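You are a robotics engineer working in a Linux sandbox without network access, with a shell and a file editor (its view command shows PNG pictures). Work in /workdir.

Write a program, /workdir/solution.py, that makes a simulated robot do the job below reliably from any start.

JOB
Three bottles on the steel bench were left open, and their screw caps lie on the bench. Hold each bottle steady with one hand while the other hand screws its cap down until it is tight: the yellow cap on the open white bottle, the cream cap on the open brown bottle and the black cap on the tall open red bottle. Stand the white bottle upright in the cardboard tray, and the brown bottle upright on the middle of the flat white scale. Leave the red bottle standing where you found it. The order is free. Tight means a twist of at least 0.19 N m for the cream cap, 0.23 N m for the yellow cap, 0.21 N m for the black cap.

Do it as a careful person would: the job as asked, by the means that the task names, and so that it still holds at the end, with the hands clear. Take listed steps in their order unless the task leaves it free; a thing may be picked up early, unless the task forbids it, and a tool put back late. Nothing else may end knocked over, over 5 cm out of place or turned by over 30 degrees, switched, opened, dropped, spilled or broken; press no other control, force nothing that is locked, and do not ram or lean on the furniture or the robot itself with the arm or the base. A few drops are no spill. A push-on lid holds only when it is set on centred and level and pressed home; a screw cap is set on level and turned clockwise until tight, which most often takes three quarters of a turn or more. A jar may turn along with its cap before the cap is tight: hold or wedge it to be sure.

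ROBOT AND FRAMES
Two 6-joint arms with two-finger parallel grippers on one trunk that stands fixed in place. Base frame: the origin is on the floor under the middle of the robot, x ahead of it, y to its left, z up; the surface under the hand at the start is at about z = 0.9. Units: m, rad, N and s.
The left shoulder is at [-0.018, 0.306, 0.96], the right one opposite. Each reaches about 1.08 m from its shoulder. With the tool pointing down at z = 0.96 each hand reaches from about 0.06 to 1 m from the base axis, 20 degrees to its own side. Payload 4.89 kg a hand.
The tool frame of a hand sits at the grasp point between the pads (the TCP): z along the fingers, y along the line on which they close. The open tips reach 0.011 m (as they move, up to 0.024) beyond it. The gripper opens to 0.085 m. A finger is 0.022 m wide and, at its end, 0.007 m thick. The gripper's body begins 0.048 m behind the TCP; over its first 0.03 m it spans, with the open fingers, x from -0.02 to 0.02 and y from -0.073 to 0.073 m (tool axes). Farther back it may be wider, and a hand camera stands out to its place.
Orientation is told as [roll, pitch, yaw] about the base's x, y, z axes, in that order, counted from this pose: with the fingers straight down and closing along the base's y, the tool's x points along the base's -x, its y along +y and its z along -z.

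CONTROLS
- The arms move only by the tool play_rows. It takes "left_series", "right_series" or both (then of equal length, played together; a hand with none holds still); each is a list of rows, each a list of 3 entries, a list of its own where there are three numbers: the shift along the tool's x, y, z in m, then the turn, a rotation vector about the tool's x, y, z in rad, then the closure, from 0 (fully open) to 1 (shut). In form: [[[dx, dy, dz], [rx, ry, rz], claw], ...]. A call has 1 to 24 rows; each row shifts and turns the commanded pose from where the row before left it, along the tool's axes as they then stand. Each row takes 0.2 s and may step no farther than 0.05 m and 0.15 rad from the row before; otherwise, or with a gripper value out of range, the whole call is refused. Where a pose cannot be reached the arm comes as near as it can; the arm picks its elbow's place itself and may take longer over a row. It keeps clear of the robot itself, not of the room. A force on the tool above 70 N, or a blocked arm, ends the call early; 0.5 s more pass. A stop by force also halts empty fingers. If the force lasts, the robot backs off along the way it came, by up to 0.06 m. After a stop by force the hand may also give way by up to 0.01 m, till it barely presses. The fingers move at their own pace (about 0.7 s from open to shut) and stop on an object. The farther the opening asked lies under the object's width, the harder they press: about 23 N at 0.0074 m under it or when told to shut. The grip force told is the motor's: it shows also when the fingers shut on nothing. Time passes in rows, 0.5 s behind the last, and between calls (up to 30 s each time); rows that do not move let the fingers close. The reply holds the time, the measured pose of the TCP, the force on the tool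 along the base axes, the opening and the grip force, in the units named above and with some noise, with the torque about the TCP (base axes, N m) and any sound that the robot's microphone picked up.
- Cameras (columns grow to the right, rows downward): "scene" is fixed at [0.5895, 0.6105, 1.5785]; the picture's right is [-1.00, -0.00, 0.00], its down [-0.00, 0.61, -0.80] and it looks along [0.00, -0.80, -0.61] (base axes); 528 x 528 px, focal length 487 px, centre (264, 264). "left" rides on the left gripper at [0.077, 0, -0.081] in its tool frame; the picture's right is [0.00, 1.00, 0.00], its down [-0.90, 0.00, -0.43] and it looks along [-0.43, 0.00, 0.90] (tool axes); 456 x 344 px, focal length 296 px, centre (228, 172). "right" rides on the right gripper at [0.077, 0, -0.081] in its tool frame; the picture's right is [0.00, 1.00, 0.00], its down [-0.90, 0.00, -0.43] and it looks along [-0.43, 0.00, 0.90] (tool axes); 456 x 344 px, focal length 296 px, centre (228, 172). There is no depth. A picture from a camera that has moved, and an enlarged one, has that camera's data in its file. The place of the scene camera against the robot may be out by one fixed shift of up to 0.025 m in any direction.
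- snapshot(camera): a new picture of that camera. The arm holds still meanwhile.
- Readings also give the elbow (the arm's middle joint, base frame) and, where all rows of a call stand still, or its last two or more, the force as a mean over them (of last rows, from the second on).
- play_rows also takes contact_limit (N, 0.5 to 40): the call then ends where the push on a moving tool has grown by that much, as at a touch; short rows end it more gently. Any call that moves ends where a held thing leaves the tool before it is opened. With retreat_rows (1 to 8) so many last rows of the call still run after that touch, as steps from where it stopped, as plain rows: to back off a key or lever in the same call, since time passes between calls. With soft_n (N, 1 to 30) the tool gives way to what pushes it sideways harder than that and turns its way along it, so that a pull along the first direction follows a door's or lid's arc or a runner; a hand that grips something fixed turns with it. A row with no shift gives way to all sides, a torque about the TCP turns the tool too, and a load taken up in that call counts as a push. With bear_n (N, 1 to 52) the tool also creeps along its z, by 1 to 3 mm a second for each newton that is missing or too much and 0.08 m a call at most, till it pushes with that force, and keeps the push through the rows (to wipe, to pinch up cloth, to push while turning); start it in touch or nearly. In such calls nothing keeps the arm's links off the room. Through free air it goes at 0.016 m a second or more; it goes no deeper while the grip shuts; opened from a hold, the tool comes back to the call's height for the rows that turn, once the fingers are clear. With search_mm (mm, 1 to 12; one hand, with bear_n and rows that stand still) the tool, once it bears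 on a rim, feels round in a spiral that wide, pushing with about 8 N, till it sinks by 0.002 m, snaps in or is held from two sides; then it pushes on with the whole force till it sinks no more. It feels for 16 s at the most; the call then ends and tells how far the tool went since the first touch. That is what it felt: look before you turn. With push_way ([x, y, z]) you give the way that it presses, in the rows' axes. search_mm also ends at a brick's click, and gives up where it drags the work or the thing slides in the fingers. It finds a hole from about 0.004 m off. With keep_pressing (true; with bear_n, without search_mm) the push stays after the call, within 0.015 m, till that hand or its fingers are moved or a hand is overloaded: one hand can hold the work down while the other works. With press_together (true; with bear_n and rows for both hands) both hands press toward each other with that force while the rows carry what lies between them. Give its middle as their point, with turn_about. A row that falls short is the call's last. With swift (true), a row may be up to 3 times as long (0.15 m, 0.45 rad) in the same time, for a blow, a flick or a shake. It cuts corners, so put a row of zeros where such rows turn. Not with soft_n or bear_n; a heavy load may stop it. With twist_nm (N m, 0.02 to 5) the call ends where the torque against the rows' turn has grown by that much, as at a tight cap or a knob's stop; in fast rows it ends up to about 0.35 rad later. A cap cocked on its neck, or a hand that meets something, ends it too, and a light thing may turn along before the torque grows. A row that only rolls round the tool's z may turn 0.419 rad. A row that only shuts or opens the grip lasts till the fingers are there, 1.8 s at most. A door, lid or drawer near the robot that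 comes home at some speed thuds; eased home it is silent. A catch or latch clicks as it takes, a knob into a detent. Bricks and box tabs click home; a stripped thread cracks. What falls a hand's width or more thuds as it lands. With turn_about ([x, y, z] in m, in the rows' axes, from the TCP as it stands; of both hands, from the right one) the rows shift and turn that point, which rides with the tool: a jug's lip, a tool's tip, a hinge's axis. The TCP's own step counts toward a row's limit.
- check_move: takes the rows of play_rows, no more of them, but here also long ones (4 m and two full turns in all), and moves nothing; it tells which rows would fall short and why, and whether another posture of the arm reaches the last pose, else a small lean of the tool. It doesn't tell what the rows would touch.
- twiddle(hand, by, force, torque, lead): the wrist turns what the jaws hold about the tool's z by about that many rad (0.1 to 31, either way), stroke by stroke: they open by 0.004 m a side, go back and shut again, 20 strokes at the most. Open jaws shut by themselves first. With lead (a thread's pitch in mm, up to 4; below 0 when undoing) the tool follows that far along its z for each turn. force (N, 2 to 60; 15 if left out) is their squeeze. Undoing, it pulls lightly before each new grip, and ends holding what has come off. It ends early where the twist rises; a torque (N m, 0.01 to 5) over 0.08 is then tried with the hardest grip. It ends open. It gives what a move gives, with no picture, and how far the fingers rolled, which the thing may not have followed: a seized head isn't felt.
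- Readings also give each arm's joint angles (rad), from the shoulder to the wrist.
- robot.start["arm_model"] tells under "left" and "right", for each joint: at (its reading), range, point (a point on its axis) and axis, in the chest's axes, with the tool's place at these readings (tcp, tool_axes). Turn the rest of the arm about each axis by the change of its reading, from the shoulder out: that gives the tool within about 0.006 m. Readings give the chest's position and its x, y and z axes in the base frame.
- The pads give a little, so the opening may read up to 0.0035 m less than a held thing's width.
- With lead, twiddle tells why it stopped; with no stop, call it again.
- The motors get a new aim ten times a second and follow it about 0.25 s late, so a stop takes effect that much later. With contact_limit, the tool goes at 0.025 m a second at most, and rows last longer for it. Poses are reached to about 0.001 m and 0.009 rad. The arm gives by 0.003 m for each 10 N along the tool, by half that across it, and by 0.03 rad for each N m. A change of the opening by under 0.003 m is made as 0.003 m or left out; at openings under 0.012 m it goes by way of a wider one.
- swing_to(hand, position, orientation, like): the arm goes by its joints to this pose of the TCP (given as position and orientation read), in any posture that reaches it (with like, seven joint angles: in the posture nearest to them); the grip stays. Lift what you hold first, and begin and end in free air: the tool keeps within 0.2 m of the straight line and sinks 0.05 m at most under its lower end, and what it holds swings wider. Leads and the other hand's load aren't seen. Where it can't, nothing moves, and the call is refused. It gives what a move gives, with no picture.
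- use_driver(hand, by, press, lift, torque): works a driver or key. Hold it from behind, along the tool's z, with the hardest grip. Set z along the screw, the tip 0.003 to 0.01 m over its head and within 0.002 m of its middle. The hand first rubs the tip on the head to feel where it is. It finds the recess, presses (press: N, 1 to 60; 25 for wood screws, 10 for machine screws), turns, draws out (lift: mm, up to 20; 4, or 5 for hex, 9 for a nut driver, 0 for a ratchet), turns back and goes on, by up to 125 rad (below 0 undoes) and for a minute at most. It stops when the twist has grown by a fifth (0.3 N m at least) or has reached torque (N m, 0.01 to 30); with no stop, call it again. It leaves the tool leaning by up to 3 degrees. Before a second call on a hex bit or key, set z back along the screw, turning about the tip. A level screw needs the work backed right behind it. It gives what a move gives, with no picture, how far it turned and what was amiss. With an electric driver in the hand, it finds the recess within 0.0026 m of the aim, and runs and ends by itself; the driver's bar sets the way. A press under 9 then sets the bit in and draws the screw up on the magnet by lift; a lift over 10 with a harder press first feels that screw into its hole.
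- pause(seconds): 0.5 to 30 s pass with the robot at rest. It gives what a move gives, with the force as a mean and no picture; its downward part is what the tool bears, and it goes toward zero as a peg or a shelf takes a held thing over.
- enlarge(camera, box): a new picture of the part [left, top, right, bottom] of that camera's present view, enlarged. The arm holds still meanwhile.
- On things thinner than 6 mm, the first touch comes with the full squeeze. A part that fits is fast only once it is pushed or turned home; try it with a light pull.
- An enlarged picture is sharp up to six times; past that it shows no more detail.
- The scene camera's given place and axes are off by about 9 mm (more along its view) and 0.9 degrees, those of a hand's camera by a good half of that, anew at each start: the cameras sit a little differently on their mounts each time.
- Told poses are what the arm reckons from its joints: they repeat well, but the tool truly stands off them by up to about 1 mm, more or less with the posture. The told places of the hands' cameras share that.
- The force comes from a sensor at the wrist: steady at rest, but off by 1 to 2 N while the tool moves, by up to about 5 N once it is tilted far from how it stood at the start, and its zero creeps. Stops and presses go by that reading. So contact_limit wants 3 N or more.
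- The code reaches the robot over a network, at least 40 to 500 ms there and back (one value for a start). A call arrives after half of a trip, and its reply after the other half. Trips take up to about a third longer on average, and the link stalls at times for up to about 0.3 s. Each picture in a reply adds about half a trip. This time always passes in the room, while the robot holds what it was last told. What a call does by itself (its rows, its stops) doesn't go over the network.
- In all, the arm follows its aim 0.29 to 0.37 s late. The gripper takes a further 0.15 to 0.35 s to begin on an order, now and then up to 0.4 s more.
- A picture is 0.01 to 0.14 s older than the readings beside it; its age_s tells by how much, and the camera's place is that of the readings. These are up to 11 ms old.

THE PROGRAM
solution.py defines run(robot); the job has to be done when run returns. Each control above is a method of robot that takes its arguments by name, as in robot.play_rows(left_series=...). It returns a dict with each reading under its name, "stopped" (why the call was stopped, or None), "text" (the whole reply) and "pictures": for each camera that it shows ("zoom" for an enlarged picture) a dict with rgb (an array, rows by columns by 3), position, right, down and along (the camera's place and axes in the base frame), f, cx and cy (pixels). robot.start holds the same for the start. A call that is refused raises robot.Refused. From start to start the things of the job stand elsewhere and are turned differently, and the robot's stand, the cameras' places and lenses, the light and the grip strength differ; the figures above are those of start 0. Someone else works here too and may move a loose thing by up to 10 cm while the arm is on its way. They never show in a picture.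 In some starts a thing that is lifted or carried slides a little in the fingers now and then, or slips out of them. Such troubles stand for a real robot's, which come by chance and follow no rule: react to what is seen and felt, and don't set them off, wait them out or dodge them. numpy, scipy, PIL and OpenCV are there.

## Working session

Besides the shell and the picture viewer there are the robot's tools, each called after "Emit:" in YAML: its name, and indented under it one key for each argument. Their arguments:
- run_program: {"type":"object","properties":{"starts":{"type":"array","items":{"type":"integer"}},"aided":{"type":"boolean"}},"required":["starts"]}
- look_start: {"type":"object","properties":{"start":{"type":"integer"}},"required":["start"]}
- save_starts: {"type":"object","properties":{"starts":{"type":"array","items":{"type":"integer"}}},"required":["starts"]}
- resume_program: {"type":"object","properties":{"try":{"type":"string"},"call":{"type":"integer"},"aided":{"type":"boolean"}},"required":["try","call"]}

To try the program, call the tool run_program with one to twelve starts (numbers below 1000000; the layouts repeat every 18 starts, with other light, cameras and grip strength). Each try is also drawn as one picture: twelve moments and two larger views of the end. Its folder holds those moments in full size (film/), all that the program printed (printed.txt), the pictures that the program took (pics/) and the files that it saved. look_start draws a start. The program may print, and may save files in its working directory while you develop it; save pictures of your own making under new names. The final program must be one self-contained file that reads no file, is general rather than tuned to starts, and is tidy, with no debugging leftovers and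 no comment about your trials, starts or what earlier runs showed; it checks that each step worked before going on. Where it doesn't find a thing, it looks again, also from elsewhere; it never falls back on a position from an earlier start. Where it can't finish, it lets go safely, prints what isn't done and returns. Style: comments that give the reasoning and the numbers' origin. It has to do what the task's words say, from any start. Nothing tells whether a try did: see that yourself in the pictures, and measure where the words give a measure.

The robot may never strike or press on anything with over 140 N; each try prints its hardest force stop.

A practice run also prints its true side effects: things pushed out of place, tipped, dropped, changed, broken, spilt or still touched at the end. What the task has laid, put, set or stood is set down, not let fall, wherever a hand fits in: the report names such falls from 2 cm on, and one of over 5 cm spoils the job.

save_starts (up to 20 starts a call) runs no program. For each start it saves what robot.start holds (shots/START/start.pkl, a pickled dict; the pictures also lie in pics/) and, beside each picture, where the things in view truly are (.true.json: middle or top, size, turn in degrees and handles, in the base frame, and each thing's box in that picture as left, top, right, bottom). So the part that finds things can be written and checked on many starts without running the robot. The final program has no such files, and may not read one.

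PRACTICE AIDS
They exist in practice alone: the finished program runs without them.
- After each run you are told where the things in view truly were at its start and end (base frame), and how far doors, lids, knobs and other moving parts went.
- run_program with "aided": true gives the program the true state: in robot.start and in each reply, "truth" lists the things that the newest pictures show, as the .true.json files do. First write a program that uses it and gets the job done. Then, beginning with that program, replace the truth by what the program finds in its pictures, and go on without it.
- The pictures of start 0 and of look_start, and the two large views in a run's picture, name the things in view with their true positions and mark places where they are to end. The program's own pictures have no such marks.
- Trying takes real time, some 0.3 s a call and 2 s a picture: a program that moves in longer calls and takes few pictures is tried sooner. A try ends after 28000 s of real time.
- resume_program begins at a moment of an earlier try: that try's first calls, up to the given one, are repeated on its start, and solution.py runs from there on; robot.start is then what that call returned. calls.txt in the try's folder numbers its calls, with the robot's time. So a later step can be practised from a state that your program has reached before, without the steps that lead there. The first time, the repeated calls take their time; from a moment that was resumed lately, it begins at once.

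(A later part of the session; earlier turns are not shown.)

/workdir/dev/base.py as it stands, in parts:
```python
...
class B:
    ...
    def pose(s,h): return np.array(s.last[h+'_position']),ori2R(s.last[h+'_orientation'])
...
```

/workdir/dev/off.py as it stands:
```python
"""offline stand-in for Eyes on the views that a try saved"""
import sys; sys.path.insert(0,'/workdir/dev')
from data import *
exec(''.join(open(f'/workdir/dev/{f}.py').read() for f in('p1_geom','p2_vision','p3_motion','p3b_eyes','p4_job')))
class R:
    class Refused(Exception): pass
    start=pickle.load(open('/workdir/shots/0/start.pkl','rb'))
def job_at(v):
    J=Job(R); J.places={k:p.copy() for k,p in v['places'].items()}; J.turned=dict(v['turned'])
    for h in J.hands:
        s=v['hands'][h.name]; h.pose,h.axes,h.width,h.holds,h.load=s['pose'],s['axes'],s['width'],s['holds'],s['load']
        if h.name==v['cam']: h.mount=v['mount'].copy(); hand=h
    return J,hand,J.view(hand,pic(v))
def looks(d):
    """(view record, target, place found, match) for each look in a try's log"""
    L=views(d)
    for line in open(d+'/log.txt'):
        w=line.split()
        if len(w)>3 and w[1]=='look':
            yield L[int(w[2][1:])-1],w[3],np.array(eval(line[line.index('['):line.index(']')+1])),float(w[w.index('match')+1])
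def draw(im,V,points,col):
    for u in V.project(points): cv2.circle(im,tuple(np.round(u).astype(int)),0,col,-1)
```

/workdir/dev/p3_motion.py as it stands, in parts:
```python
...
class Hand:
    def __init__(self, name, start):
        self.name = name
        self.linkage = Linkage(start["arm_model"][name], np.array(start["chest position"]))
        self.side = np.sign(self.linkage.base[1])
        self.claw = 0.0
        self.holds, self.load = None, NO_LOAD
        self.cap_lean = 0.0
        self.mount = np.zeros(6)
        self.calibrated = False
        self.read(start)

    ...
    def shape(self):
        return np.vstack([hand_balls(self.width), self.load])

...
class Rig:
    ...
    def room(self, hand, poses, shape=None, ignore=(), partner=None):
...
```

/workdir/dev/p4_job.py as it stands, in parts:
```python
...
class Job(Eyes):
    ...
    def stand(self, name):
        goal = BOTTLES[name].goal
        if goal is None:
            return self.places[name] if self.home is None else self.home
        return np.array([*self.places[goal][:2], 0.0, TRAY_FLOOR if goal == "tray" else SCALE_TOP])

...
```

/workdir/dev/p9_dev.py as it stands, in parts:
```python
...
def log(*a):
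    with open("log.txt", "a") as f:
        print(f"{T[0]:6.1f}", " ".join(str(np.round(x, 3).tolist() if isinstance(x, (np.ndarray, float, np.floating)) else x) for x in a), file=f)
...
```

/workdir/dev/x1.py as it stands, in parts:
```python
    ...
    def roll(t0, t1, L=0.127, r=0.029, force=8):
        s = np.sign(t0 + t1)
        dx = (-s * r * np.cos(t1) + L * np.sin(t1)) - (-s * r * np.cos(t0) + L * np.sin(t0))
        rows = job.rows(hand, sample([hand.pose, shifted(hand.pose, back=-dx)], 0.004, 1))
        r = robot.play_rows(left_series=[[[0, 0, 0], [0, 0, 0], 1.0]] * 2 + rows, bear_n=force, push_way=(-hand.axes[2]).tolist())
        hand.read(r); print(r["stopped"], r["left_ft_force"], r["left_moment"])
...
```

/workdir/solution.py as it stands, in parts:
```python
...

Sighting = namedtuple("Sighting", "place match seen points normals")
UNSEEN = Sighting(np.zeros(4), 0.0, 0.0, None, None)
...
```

```bash
cd /workdir/dev; mkdir -p old/v013; cp p1_geom.py p2_vision.py p3_motion.py p3b_eyes.py p4_job.py p9_dev.py off.py old/v013/
cat > p1_geom.py <<'EOF'
"""Screw the caps onto three bottles with two hands, and stand two of the bottles in their places.

For each bottle one hand fetches the cap and the other takes hold of the body. The first hand
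feels the cap onto the neck and turns it until its wrist reads more than the twist asked for.
The bottle is then carried low to its place, set down by touch and looked at. Everything is
found in the hand cameras' pictures, by fitting the known outline of each thing to the edges.
A step that doesn't work out raises a Setback; the hands then let go safely, the bench is
looked over again and the job goes on from what is seen.

Two kinds of arrays run through the program, both in the base frame, in m and rad:
  pose   (x, y, z, yaw, lean) of a hand's TCP. At lean 0 the fingers point down; a positive lean
         swings them up toward the heading that the yaw gives. They always close on a level line.
  place  (x, y, yaw, foot, tilt) of a thing: the middle of its foot, that point's height over the
         bench, and how far its top is tipped toward the yaw's heading (0 for one that stands).
"""
import contextlib
import itertools
from collections import namedtuple

import cv2
import numpy as np
from scipy import ndimage, optimize
from scipy.spatial import ConvexHull
from scipy.spatial.distance import cdist
from scipy.spatial.transform import Rotation

# ---------------------------------------------------------------------------------------------
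# The things and the robot
# ---------------------------------------------------------------------------------------------

BENCH = 0.9  # height of the bench top, as the job gives it
QUARTER = np.pi / 2

# Sizes as measured on the things. radius and thin are half the body's two widths (only the red
# bottle is flat) and neck is the neck's radius. outline wraps the bottle in upright prisms
# (top, half length, half width) that the arms keep clear of. tight is the job's twist in N m.
Bottle = namedtuple("Bottle", "cap goal height radius thin neck outline")
Cap = namedtuple("Cap", "height radius tight")
BOTTLES = {
    "white": Bottle("yellow", "tray", 0.197, 0.034, 0.034, 0.0122,
                    ((0.155, 0.034, 0.034), (0.175, 0.027, 0.027), (0.200, 0.015, 0.015))),
    "brown": Bottle("cream", "scale", 0.185, 0.034, 0.034, 0.012,
                    ((0.142, 0.034, 0.034), (0.164, 0.028, 0.028), (0.188, 0.015, 0.015))),
    "red": Bottle("black", None, 0.266, 0.056, 0.029, 0.015,
                  ((0.195, 0.056, 0.029), (0.225, 0.049, 0.027), (0.238, 0.032, 0.022),
                   (0.269, 0.019, 0.019))),
}
CAPS = {"yellow": Cap(0.022, 0.015, 0.23), "cream": Cap(0.019, 0.015, 0.19),
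        "black": Cap(0.028, 0.0185, 0.21)}
LOOSE = BOTTLES | CAPS
TITLES = ({name: f"the {name} bottle" for name in BOTTLES} | {name: f"the {name} cap" for name in CAPS}
          | {"tray": "the tray", "scale": "the scale"})
TRAY_HALF, TRAY_RIM, TRAY_FLOOR = (0.0825, 0.12), 0.055, 0.004
# The scale's place is the middle of its weighing plate, which lies PAN_SHIFT behind the middle
# of its case because the display takes up the front.
SCALE_HALF, SCALE_TOP, PAN_SHIFT = (0.11, 0.085), 0.018, 0.018

# From the robot's description: the full opening, the hand camera's place in the tool frame, and
# the tool's axes at orientation zero.
OPEN = 0.085
CAMERA = np.array([0.077, 0.0, -0.081])
FINGERS_DOWN = np.diag([-1.0, 1.0, -1.0])


def wrap(angle):
    return (angle + np.pi) % (2 * np.pi) - np.pi


def heading(yaw):
    return np.array([np.cos(yaw), np.sin(yaw)])


def apart(a, b):
    """Distance along the bench between two places, poses or points."""
    return float(np.linalg.norm(a[:2] - b[:2]))


def frames(poses):
    """The tool's x, y and z axes, as columns, for one pose or many."""
    poses = np.asarray(poses, float)
    (cy, sy), (cl, sl) = heading(poses[..., 3]), heading(poses[..., 4])
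    x = np.stack([-cy * cl, -sy * cl, -sl], -1)
    y = np.stack([-sy, cy, 0 * cy], -1)
    z = np.stack([cy * sl, sy * sl, -cl], -1)
    return np.stack([x, y, z], -1)


def shifted(pose, up=0.0, back=0.0):
    return pose + [*(-back * heading(pose[3])), up, 0, 0]


def withdrawn(pose, by):
    """The pose drawn back along the fingers."""
    return pose - [*(by * frames(pose)[:, 2]), 0, 0]


def placed(points, place):
    """Points of a thing, given from its foot with z along its axis, in the base frame."""
    x, y, yaw, foot, tilt = place
    (cy, sy), (ct, st) = heading(yaw), heading(tilt)
    return points @ np.array([[ct * cy, ct * sy, -st], [-sy, cy, 0], [st * cy, st * sy, ct]]) + (x, y, BENCH + foot)


def on_axis(place, height):
    return placed(np.array([0, 0, height]), place)


def through(point, height, yaw, tilt):
    """The place of a thing whose axis, at this height over its foot, passes through the point."""
    x, y, foot = point - on_axis((0, 0, yaw, 0, tilt), height)
    return np.array([x, y, yaw, foot, tilt])


def hand_balls(width):
    """Balls (x, y, z, radius in the tool frame) that fill out a hand at this opening.

    The fingers and the body's front follow the robot's description; the knuckles, the camera
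    with its bracket, the plug opposite and the wrist are measured on pictures of the hand.
    """
    # The fingers swing on links, so their tips reach farther as they close.
    half, tip = width / 2, np.interp(width, (0.0, 0.03, 0.045, 0.068, OPEN), (0.024, 0.0235, 0.022, 0.017, 0.011))
    balls = [(0, 0, -0.09, 0.03), (0.081, 0, -0.099, 0.021), (0.052, 0, -0.114, 0.012)]
    balls += [(0, 0, -back, 0.041) for back in np.arange(0.125, 0.28, 0.03)]
    for side in (-1, 1):
        balls += [(0, side * (half + 0.015), tip - 0.056, 0.018),
                  (0, side * (0.036 + 0.45 * half), -0.058, 0.019),
                  (0, side * (0.048 + 0.12 * half), -0.078, 0.02),
                  (0, side * 0.018, -0.068, 0.021),
                  (-0.041, side * 0.008, -0.096, 0.016), (-0.041, side * 0.008, -0.112, 0.016)]
    balls += [(0, side * (half + 0.004), tip - back, 0.011) for side in (-1, 1) for back in (0.011, 0.024, 0.037)]
    return np.array(balls)


def load_balls(name, place, pose):
    """Balls in the tool frame that fill out a thing which a hand at this pose takes from this place."""
    thing = LOOSE[name]
    if name in CAPS:
        balls = [(0, 0, thing.height / 2, thing.radius)]
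    else:
        # A stack of balls up the body, and a wreath of small ones for the rim of the foot.
        thin, columns = thing.thin, {thing.thin - thing.radius, thing.radius - thing.thin}
        balls = [(x, 0, z, thin) for x in columns for z in np.arange(thin, thing.height - thin, 0.03)]
        balls += [(*((thin - 0.008) * heading(way) + (x, 0)), 0.008, 0.008)
                  for x in columns for way in np.arange(8) * np.pi / 4]
    balls = np.array(balls)
    return np.column_stack([(placed(balls[:, :3], place) - pose[:3]) @ frames(pose), balls[:, 3]])


class Linkage:
    """Where an arm's links lie for a pose of its hand, since the robot doesn't mind the room.

    The shoulder pans, the next three joints bend in one upright plane with the elbow up, and two
    more point and roll the tool, so there is a closed form. The lengths come from arm_model.
    """

    # In what balls() returns, the arm's balls come first, then the hand's with the six of the
    # finger ends last, then the load's.
    FOREARM, ARM = slice(8, 17), 22
    BULKY = ARM + len(hand_balls(OPEN)) - 6

    def __init__(self, model, chest):
        point, axis = np.array(model["point"]), np.array(model["axis"])
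        tool_z = np.array(model["tool_axes"][2])
        across = axis[1]

        def between(a, b, way):
            return np.linalg.norm(np.cross(point[a] - point[b], way))

        self.base = point[0] + chest
        self.upper, self.fore = between(3, 1, across), between(4, 3, across)
        self.offset = (point[5] - point[0]) @ across
        self.wrist = between(6, 5, tool_z)
        self.tool = (np.array(model["tcp"]) - point[5]) @ tool_z

    def pan(self, wrist_xy):
        """The heading of the arm's plane, and how far out in that plane the wrist stands."""
        way = np.asarray(wrist_xy) - self.base[:2]
        out = np.sqrt(np.maximum((way ** 2).sum(-1) - self.offset ** 2, 1e-6))
        return np.arctan2(way[..., 1], way[..., 0]) - np.arctan2(self.offset, out), out

    def balls(self, poses, shape):
        """Centres and radii of balls that fill out arm and hand, and each pose's slack in m."""
        poses = np.atleast_2d(poses)
        axes = frames(poses)
        z = axes[:, :, 2]
        centre = poses[:, :3] - self.tool * z
        pan, out = self.pan(centre[:, :2])
        ahead = np.stack([np.cos(pan), np.sin(pan), 0 * pan], -1)
        across = np.stack([-np.sin(pan), np.cos(pan), 0 * pan], -1)
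        link = np.cross(z, across)
        bend = np.linalg.norm(link, axis=1)
        link /= np.maximum(bend, 1e-6)[:, None]
        knee = centre - self.wrist * link
        side = self.offset * across
        wrist = knee - side
        r, h = ((wrist - self.base) * ahead).sum(1), wrist[:, 2] - self.base[2]
        span = np.hypot(r, h)
        rise = np.arctan2(h, r) + np.arccos(np.clip(
            (self.upper ** 2 + span ** 2 - self.fore ** 2) / (2 * self.upper * span), -1, 1))
        elbow = self.base + self.upper * (np.cos(rise)[:, None] * ahead + np.outer(np.sin(rise), (0, 0, 1)))
        # The slack is the nearest of the arm's limits: stretched, folded, the tool along the
        # bending axes, and the last joint's stop at 2.96 rad. Angles count 0.3 m for each rad.
        slack = np.minimum.reduce([self.upper + self.fore - span, span - 0.2, out - 0.2,
                                   (bend - 0.3) * 0.3, (2.96 - np.abs(poses[:, 3] - pan)) * 0.3])
        # Radii of the upper arm, the forearm and the wrist's housings, measured on pictures.
        parts = [(self.base + side + (elbow - self.base) * t, 0.062) for t in np.linspace(0.2, 1, 6)]
        parts += [(elbow + side / 2, 0.062), (elbow, 0.062)]
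        parts += [(elbow + (wrist - elbow) * t, 0.045) for t in np.linspace(0.125, 1, 8)]
        parts += [(wrist - 0.025 * np.sign(self.offset) * across, 0.045),
                  (wrist + side / 3, 0.043), (wrist + side * 2 / 3, 0.043)]
        parts += [(knee + link * t, 0.045) for t in (-0.025, 0.015, 0.055)]
        centres = np.concatenate([np.stack([p for p, _ in parts], 1),
                                  poses[:, None, :3] + np.einsum("nij,mj->nmi", axes, shape[:, :3])], 1)
        return centres, np.concatenate([[radius for _, radius in parts], shape[:, 3]]), slack


def prisms(name, place):
    """A thing as upright prisms on the bench: (x, y, yaw, half length, half width, corner radius, top)."""
    x, y, yaw, foot, tilt = place
    if tilt:
        thing = LOOSE[name]
        top = on_axis(place, 0.8 * thing.height)[2] + thing.radius - BENCH
        return [(*on_axis(place, thing.height / 2)[:2], yaw, thing.height / 2, thing.radius, 0.0, top)]
    if name in BOTTLES:
        return [(x, y, yaw, a, b, b if a == b else 0.02, foot + top) for top, a, b in BOTTLES[name].outline]
    if name in CAPS:
        radius = CAPS[name].radius
        return [(x, y, yaw, radius, radius, radius, foot + CAPS[name].height)]
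    if name == "scale":  # its button stands 3 mm proud and must not be pressed
        return [(*(place[:2] - PAN_SHIFT * heading(yaw)), yaw, *SCALE_HALF, 0.02, SCALE_TOP + 0.003)]
    a, b = TRAY_HALF
    walls = [(*(place[:2] + side * a * heading(yaw)), yaw, 0.003, b) for side in (-1, 1)]
    walls += [(*(place[:2] + side * b * heading(yaw + QUARTER)), yaw, a, 0.003) for side in (-1, 1)]
    return [(*wall, 0.0, TRAY_RIM) for wall in walls]


def distance(points, solids):
    """How far each point is from the nearest prism; below zero inside one."""
    least = np.full(points.shape[:-1], 1.0)
    for x, y, yaw, a, b, corner, top in solids:
        dx, dy = points[..., 0] - x, points[..., 1] - y
        u = np.abs(dx * np.cos(yaw) + dy * np.sin(yaw)) - a + corner
        v = np.abs(dy * np.cos(yaw) - dx * np.sin(yaw)) - b + corner
        flat = np.hypot(np.maximum(u, 0), np.maximum(v, 0)) + np.minimum(np.maximum(u, v), 0) - corner
        high = points[..., 2] - BENCH - top
        least = np.minimum(least, np.hypot(np.maximum(flat, 0), np.maximum(high, 0))
                           + np.minimum(np.maximum(flat, high), 0))
    return least


def outside(name, place, xy):
    """How far points lie outside the tray's or the scale's rectangle; below zero within it."""
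    half, shift = (TRAY_HALF, 0.0) if name == "tray" else (SCALE_HALF, PAN_SHIFT)
    local = (xy - place[:2]) @ heading(place[2] + np.array([0, QUARTER])) + (shift, 0)
    return (np.abs(local) - half).max(-1)
EOF
cat > p2_vision.py <<'EOF'


# ---------------------------------------------------------------------------------------------
# Finding things in one picture
# ---------------------------------------------------------------------------------------------

# Each thing as convex parts, measured on pictures of it. A part is a list of level rings in mm:
# (height, radius), or (height, half length, half width, power), where power 2 is an ellipse and
# a high power a rectangle. The tray counts as a block, since only its outer edges are used.
SHAPES = {
    "white": [[(0, 28), (4, 31.7), (12, 34.4), (100, 34.2), (115, 27)],
              [(115, 26), (129, 33.2), (153, 32.5), (165, 25), (175, 14)], [(175, 13), (197, 12.7)]],
    "brown": [[(0, 28), (12, 34), (130, 33.5), (135, 32), (148, 28), (158, 21), (167, 13)], [(167, 12), (185, 12)]],
    "red": [[(0, 55, 24, 3), (25, 56, 29, 3.2), (179, 56, 29, 3), (194, 51.5, 28, 3), (220, 41, 24.5, 2.6), (238, 18)],
            [(238, 15), (266, 14.7)]],
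    "yellow": [[(0, 15), (22, 15)]],
    "cream": [[(0, 15), (19, 15)]],
    "black": [[(0, 18.3), (28, 18.3)]],
    "tray": [[(0, 82.5, 120, 200), (55, 82.5, 120, 200)]],
    "scale": [[(13, 110, 85, 12), (18, 109, 85, 12)]],
}
# Each thing's colour, and discs (height, radius in mm) inside it that look mostly that colour
# from any side. For the bottles they lie above the labels.
PATCHES = {
    "white": ("pale", (110, 27), (145, 31), (170, 16)),
    "brown": ("brown", (115, 32), (145, 29), (175, 12)),
    "red": ("red", (150, 32), (190, 30), (225, 22)),
    "yellow": ("yellow", (18, 15)),
    "cream": ("pale", (16, 15)),
    "black": ("black", (20, 18)),
    "tray": ("card", (30, 100)),
    "scale": ("pale", (18, 90)),
}
NOT_ROUND = ("red", "tray", "scale")
# The edges of a finger's pad that its own camera sees: ends (x, y, z) in mm in the tool frame,
# with y counted outward from the open jaw's face, measured on pictures of the open hand.
PAD_EDGES = np.array([[(11, 1.25, 7), (11, 1.25, -27.6)], [(11, 6.45, 7), (11, 6.45, -27.6)],
                      [(11, 1.25, 7), (11, 6.45, 7)], [(7.6, 1.25, -27.6), (7.6, 6.45, -27.6)]])

# match runs up to 1 for an outline that has a clean edge all round, and seen is the share of the
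# outline that is in view. points and normals are that part: base frame, and angles in the picture.
Sighting = namedtuple("Sighting", "place match seen points normals")
UNSEEN = Sighting(np.zeros(5), 0.0, 0.0, None, None)


def best_of(sightings):
    return max(sightings, key=lambda sighting: sighting.match, default=UNSEEN)


def ring(height, a, b=None, power=2):
    circle = heading((np.arange(48) + 0.5) * np.pi / 24).T
    flat = np.sign(circle) * np.abs(circle) ** (2 / power) * (a, b or a)
    return np.column_stack([flat, np.full(48, height)]) / 1000


def convex_parts(name, capped=False):
    parts = [np.vstack([ring(*sizes) for sizes in part]) for part in SHAPES[name]]
    if capped:  # the top of a cap that is on stands 4 mm over the bottle's mouth
        cap = BOTTLES[name].cap
        parts.append(convex_parts(cap)[0] + [0, 0, BOTTLES[name].height + 0.004 - CAPS[cap].height])
    if name == "scale":
        parts[0] -= [PAN_SHIFT, 0, 0]
    return parts


def ramp(value, zero, one):
    return np.clip((value - zero) / (one - zero), 0, 1)


class View:
    """A hand camera's picture, with its edges, its colours and what of the robot hides it.

    A mount is how the camera sits off its told place: a shift and a rotation vector, in its axes.
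    """

    def __init__(self, picture, mount, balls):
        self.told = np.array(picture["position"]), np.array([picture[key] for key in ("right", "down", "along")])
        self.focal = picture["f"]
        self.centre = np.array([picture["cx"], picture["cy"]]) - 0.5  # OpenCV counts from a pixel's middle
        self.size = np.array(picture["rgb"].shape[1::-1])
        self.aim(mount)
        # The balls of the camera's own housing would hide everything.
        self.balls = balls[np.linalg.norm(balls[:, :3] - self.eye, axis=1) > balls[:, 3] + 0.025]
        rgb = cv2.GaussianBlur(picture["rgb"].astype(np.float32), (0, 0), 0.8)
        self.edges = self.edge_map(rgb)
        self.colours = self.colour_maps(rgb)

    def aim(self, mount):
        position, axes = self.told
        self.eye = position + mount[:3] @ axes
        self.axes = Rotation.from_rotvec(mount[3:]).as_matrix() @ axes

    @staticmethod
    def edge_map(rgb):
        """For each pixel, the cosine and sine of twice the edge's direction, times its weight.

        The doubled angle makes dark on light and light on dark alike. The weight is taken against
        the strongest edge nearby and against the grain, so that the light doesn't matter and a
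        black cap on the dark bench counts nearly as much as a white one.
        """
        root = np.sqrt(rgb + 8)  # evens out the grain between dark and light
        grey = root.mean(2, keepdims=True)
        layers = np.dstack([grey, 1.5 * cv2.GaussianBlur(root - grey, (0, 0), 0.7)])
        gx, gy = (cv2.Sobel(layers, cv2.CV_32F, dx, 1 - dx) for dx in (1, 0))
        xx, yy, xy = (gx * gx).sum(2), (gy * gy).sum(2), (gx * gy).sum(2)
        strongest = cv2.dilate(xx + yy, np.ones((5, 5))) + 3 * np.median(xx + yy)
        return np.dstack([xx - yy, 2 * xy]) / strongest[..., None]

    @staticmethod
    def colour_maps(rgb):
        """How much each pixel is of each colour, from 0 to 1.

        Logarithms of the channels' ratios don't change with the brightness. The ramps bracket the
        things' colours widely enough for a colour cast; they only propose, and the outline decides.
        """
        r, g, b = np.log(rgb + 8).transpose(2, 0, 1)
        red, yellow, light = r - g, g - b, (r + g + b) / 3
        around = np.log(cv2.medianBlur(np.exp(light).clip(0, 255).astype(np.uint8), 151).astype(np.float32))
        return {"yellow": ramp(yellow, 0.12, 0.3) * ramp(red / np.maximum(yellow, 0.1), 0.35, 0.22),
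                "card": ramp(yellow, 0.12, 0.28) * ramp(np.abs(red / np.maximum(yellow, 0.1) - 0.55), 0.4, 0.27),
                "red": ramp(red - 2 * yellow, 0.12, 0.35) * ramp(red, 0.1, 0.25) * ramp(light, 3.3, 3.8),
                "brown": ramp(red - 0.7 * yellow, 0.03, 0.2) * ramp(light, 4.2, 3.8),
                "pale": ramp(np.maximum(red, yellow), 0.3, 0.2) * ramp(light, 4.5, 4.95),
                "black": ramp(light - around, 0.3, -0.2) * ramp(np.maximum(red, yellow / 2), 0.25, 0.12)}

    def project(self, points):
        local = (points - self.eye) @ self.axes.T
        return self.centre + self.focal * local[..., :2] / np.maximum(local[..., 2:], 0.01)

    def read(self, image, points):
        return cv2.remap(image, self.project(points).astype(np.float32), None, cv2.INTER_LINEAR)

    def shows(self, points, solids):
        """Which points are in the picture, with neither the robot nor a prism in front of them."""
        pixels = self.project(points)
        rays, centres = points - self.eye, self.balls[:, :3] - self.eye
        along = np.clip(rays @ centres.T / (rays ** 2).sum(1, keepdims=True), 0, 1)
        clear = np.linalg.norm(along[..., None] * rays[:, None] - centres, axis=2) > self.balls[:, 3]
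        steps = points - np.linspace(0.02, 0.7, 14)[:, None, None] * rays
        low, high = steps.min((0, 1), initial=9), steps.max((0, 1), initial=-9)
        solids = [solid for solid in solids if np.linalg.norm(np.clip(solid[:2], low[:2], high[:2]) - solid[:2])
                  < np.hypot(*solid[3:5]) and BENCH + solid[6] > low[2]]
        return (((pixels > 2) & (pixels < self.size - 3)).all(1) & clear.all(1)
                & (distance(steps, solids) > -0.002).all(0))

    def outline(self, parts, place):
        """About 100 points along a thing's outline and top rim, and the outline's normals there."""
        parts = [placed(part, place) for part in parts]
        top = parts[-1][-48:]
        if (self.eye - top[0]) @ (on_axis(place, 1) - on_axis(place, 0)) > 0.05:
            parts.append(top)
        hulls = [ConvexHull(self.project(part)) for part in parts]
        spacing = max(hull.area for hull in hulls) / 100  # a flat hull's "area" is its perimeter
        points, normals = [], []
        for part, hull in zip(parts, hulls):
            corners = np.append(hull.vertices, hull.vertices[0])
            sides = np.diff(hull.points[corners], axis=0)
            run = np.append(0, np.cumsum(np.linalg.norm(sides, axis=1)))
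            marks = np.arange(spacing / 2, run[-1], spacing)
            spots = np.column_stack([np.interp(marks, run, part[corners, k]) for k in range(3)])
            pixels = self.project(spots)
            outer = np.ones(len(marks), bool)
            for other in hulls:
                if other is not hull and part is not top:
                    outer &= (pixels @ other.equations[:, :2].T + other.equations[:, 2]).max(1) > 0.3
            points.append(spots[outer])
            normals.append(np.arctan2(-sides[:, 0], sides[:, 1])[np.searchsorted(run, marks) - 1][outer])
        return np.vstack(points), np.concatenate(normals)

    def match(self, edges, points, normals, shifts):
        """For each shift of the points, the sum of the edges under them that run along the outline."""
        x, y, depth = (np.float32(self.axes @ (points - self.eye).T)[:, None]
                       + np.float32(self.axes @ shifts.T)[:, :, None])
        scale, centre = np.float32(self.focal) / np.maximum(depth, 0.01), np.float32(self.centre)
        under = cv2.remap(edges, centre[0] + x * scale, centre[1] + y * scale, cv2.INTER_LINEAR)
        return under.reshape(len(shifts), -1) @ np.float32(heading(2 * normals).T.ravel())

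    def candidates(self, name, tilt, centre, reach, solids):
        """Spots within reach of the centre where the thing's colour shows in its size, the best first."""
        colour, *discs = PATCHES[name]
        if tilt and name in BOTTLES:
            discs = [(34, 30)]  # the axis of a lying bottle is one radius up
        cell = 0.003 if name in CAPS else 0.006
        ticks = np.arange(-reach - 0.1, reach + 0.1, cell)
        grid = np.stack(np.meshgrid(centre[0] + ticks, centre[1] + ticks, [BENCH]), -1)[:, :, 0]
        score = 0
        for height, radius in np.array(discs) / 1000:
            # In a plan of the picture at the disc's height, the disc is round and of its true size.
            plan = self.read(self.colours[colour], grid + [0, 0, height])
            span = int(1.6 * radius / cell) + 1
            out = np.hypot(*np.mgrid[-span:span + 1, -span:span + 1]) * cell / radius
            inner, outer = out < 0.9, (out > 1.25) & (out < 1.6)
            score += cv2.filter2D(plan, -1, inner / inner.sum() - 0.5 * outer / outer.sum()) / len(discs)
        wanted = (score > 0.15) & (np.linalg.norm(grid[..., :2] - centre[:2], axis=2) <= reach)
        if name in CAPS and wanted.any():
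            # Shadows and glare on the steel share the caps' colours, but lack their round rim.
            rim = self.project(grid[wanted][:, None] + ring(*SHAPES[name][0][-1])[::3])
            runs = np.roll(rim, 1, 1) - np.roll(rim, -1, 1)
            normals = 2 * np.arctan2(-runs[..., 0], runs[..., 1])
            edges = np.vstack([cv2.remap(self.edges, rows.astype(np.float32), None, cv2.INTER_LINEAR)
                               for rows in np.array_split(rim, 1 + len(rim) // 30000)])  # remap's limit
            score[wanted] = (edges[..., 0] * np.cos(normals) + edges[..., 1] * np.sin(normals)).mean(1)
        score[~wanted] = 0
        peaks = (score == ndimage.maximum_filter(score, 9)) & (score > 0.1)
        spots = grid[peaks][np.argsort(-score[peaks])]
        return spots[self.shows(spots + [0, 0, discs[0][0] / 1000], solids), :2]

    def fit(self, name, parts, place, solids, reach, yaws):
        """Slide and turn the thing on the bench, from coarse to fine, until its outline matches best."""
        pixel = np.linalg.norm(placed(parts[-1], place).mean(0) - self.eye) / self.focal
        middle, best = parts[-1][-1, 2] / 2, UNSEEN
        for half, step, turns in ((max(reach, 6 * pixel), 1.5 * pixel, yaws - place[2]),
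                                  (4 * pixel, 0.7 * pixel, np.radians(np.arange(-4, 5))),
                                  (0.6 * pixel, 0.15 * pixel, np.radians((-0.5, 0, 0.5)))):
            ticks = np.arange(-round(half / step), round(half / step) + 1) * step
            shifts = np.stack(np.meshgrid(ticks, ticks, [0.0]), -1).reshape(-1, 3)
            sightings = []
            for turn in turns if name in NOT_ROUND or place[4] else [0.0]:
                turned = through(on_axis(place, middle), middle, place[2] + turn, place[4])
                points, normals = self.outline(parts, turned)
                seen = self.shows(points, solids)
                if seen.mean() < 0.3:
                    continue
                # A part of an outline matches by chance more easily, so the root marks it down.
                points, normals = points[seen], normals[seen]
                match = self.match(self.edges, points, normals, shifts) / (len(seen) * np.sqrt(seen.mean()))
                shift = shifts[match.argmax()]
                sightings.append(Sighting(turned + [*shift, 0, 0], match.max(), seen.mean(), points + shift, normals))
            best = best_of(sightings)
            if best is UNSEEN:
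                return UNSEEN
            place = best.place
        return best if self.filled(name, place, solids) > 0.2 else UNSEEN

    def filled(self, name, place, solids):
        """How much of the thing's colour there is where it would stand."""
        colour, *discs = PATCHES[name]
        points = placed(np.vstack([ring(height, share * radius)[::4] for height, radius in discs
                                   for share in (0.3, 0.7)]), place)
        seen = self.shows(points, solids)
        return self.read(self.colours[colour], points[None])[0] @ seen / (seen.sum() + 1)

    def held_tilt(self, parts, pivot, height, yaw):
        """How far a bottle that was taken at this height has turned between the pads, which are at the pivot."""
        play = np.array([(*(side * heading(yaw + QUARTER) + fore * heading(yaw)), 0)
                         for side in (-0.001, 0, 0.001) for fore in (-0.002, 0, 0.002)])
        tilts = np.radians(np.arange(-40, 41, 2))
        scores = np.zeros(len(tilts))
        for (index, tilt), slid in itertools.product(enumerate(tilts), (0, 0.01, 0.02, 0.03)):
            points, normals = self.outline(parts, through(pivot, height + slid, yaw, tilt))
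            seen = self.shows(points, [])
            if seen.any():
                match = self.match(self.edges, points[seen], normals[seen], play).max() / (seen.sum() + 10)
                scores[index] = max(scores[index], match)
        # Up to 6 degrees are harmless, and turning a bottle that hangs straight would tip it
        # over, so a larger tilt has to match clearly better.
        straight = scores[np.abs(tilts) < np.radians(7)].max()
        return tilts[scores.argmax()] if scores.max() > straight + 0.05 else 0.0

    def pad_offset(self, pose, axes, width, earlier):
        """The camera's shift on its mount, from where the open pads show in this and an earlier view.

        The pads stay put in both pictures while the bench behind them changes, so the sum of the
        two brings them out. The search spans 14 mm across and twice that along the view, which
        is four times what the robot's description allows for.
        """
        lines = np.array([[(x, side * (width / 2 + y), z) for x, y, z in line]
                          for line in PAD_EDGES / 1000 for side in (-1, 1)]) @ axes.T + pose[:3]
        points = np.linspace(lines[:, 0], lines[:, 1], 10)[1:-1].reshape(-1, 3)
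        runs = np.diff(self.project(lines), axis=1)[:, 0]
        normals = np.tile(np.arctan2(-runs[:, 0], runs[:, 1]), 8)
        offset, edges = np.zeros(3), self.edges + earlier.edges
        for count, step in ((24, 0.0006), (5, 0.00015)):
            ticks = np.arange(-count, count + 1) * step
            offsets = offset + np.stack(np.meshgrid(ticks, ticks, 2 * ticks), -1)
            match = np.array([self.match(edges, points, normals, -sheet.reshape(-1, 3) @ self.axes)
                              for sheet in offsets])
            offset = offsets.reshape(-1, 3)[match.argmax()]
        return offset


def turned_mount(looks, mount):
    """The camera's turn on its mount, and the thing's x and y, from two looks at it from opposite sides.

    A turn of the camera throws the two sightings apart in opposite ways, so it can be solved for.
    It is taken about the pads, since their place in the picture is already right.
    """
    pads = np.array([0, 0.029, 0.092])  # the middle of PAD_EDGES in the camera's axes
    marks = [view.project(sighting.points) for view, sighting in looks]

    def turned(guess):
        turn = np.append(guess[:2], 0)
        return np.append(pads - Rotation.from_rotvec(-turn).apply(pads - mount[:3]), turn)

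    def misfit(guess):
        errors = []
        for (view, sighting), pixels in zip(looks, marks):
            view.aim(turned(guess))
            off = view.project(sighting.points + [*(guess[2:] - sighting.place[:2]), 0]) - pixels
            errors.append((off * heading(sighting.normals).T).sum(1))
        return np.concatenate(errors)

    solved = optimize.least_squares(misfit, [0, 0, *looks[0][1].place[:2]], x_scale=0.01).x
    return turned(solved), solved[2:]
EOF
python3 - <<'EOF'
import pickle,numpy as np
s=pickle.load(open('/workdir/shots/0/start.pkl','rb')); print(s['arm_model']['left']['range'], s['arm_model']['left']['at'])
print(s["left joints allow a turn about the tool's z of"] if "left joints allow a turn about the tool's z of" in s else '')
EOF
```

```text
[[-2.96706, 2.96706], [-1.65806, 1.95477], [0.0, 0.0], [0.03491, 2.86234], [-1.15192, 4.76475], [-2.96706, 2.96706], [-3.05433, 3.05433]] [0.60092, 0.08238, 0.0, 1.03428, 1.11841, 1.57097, 0.5983]
```

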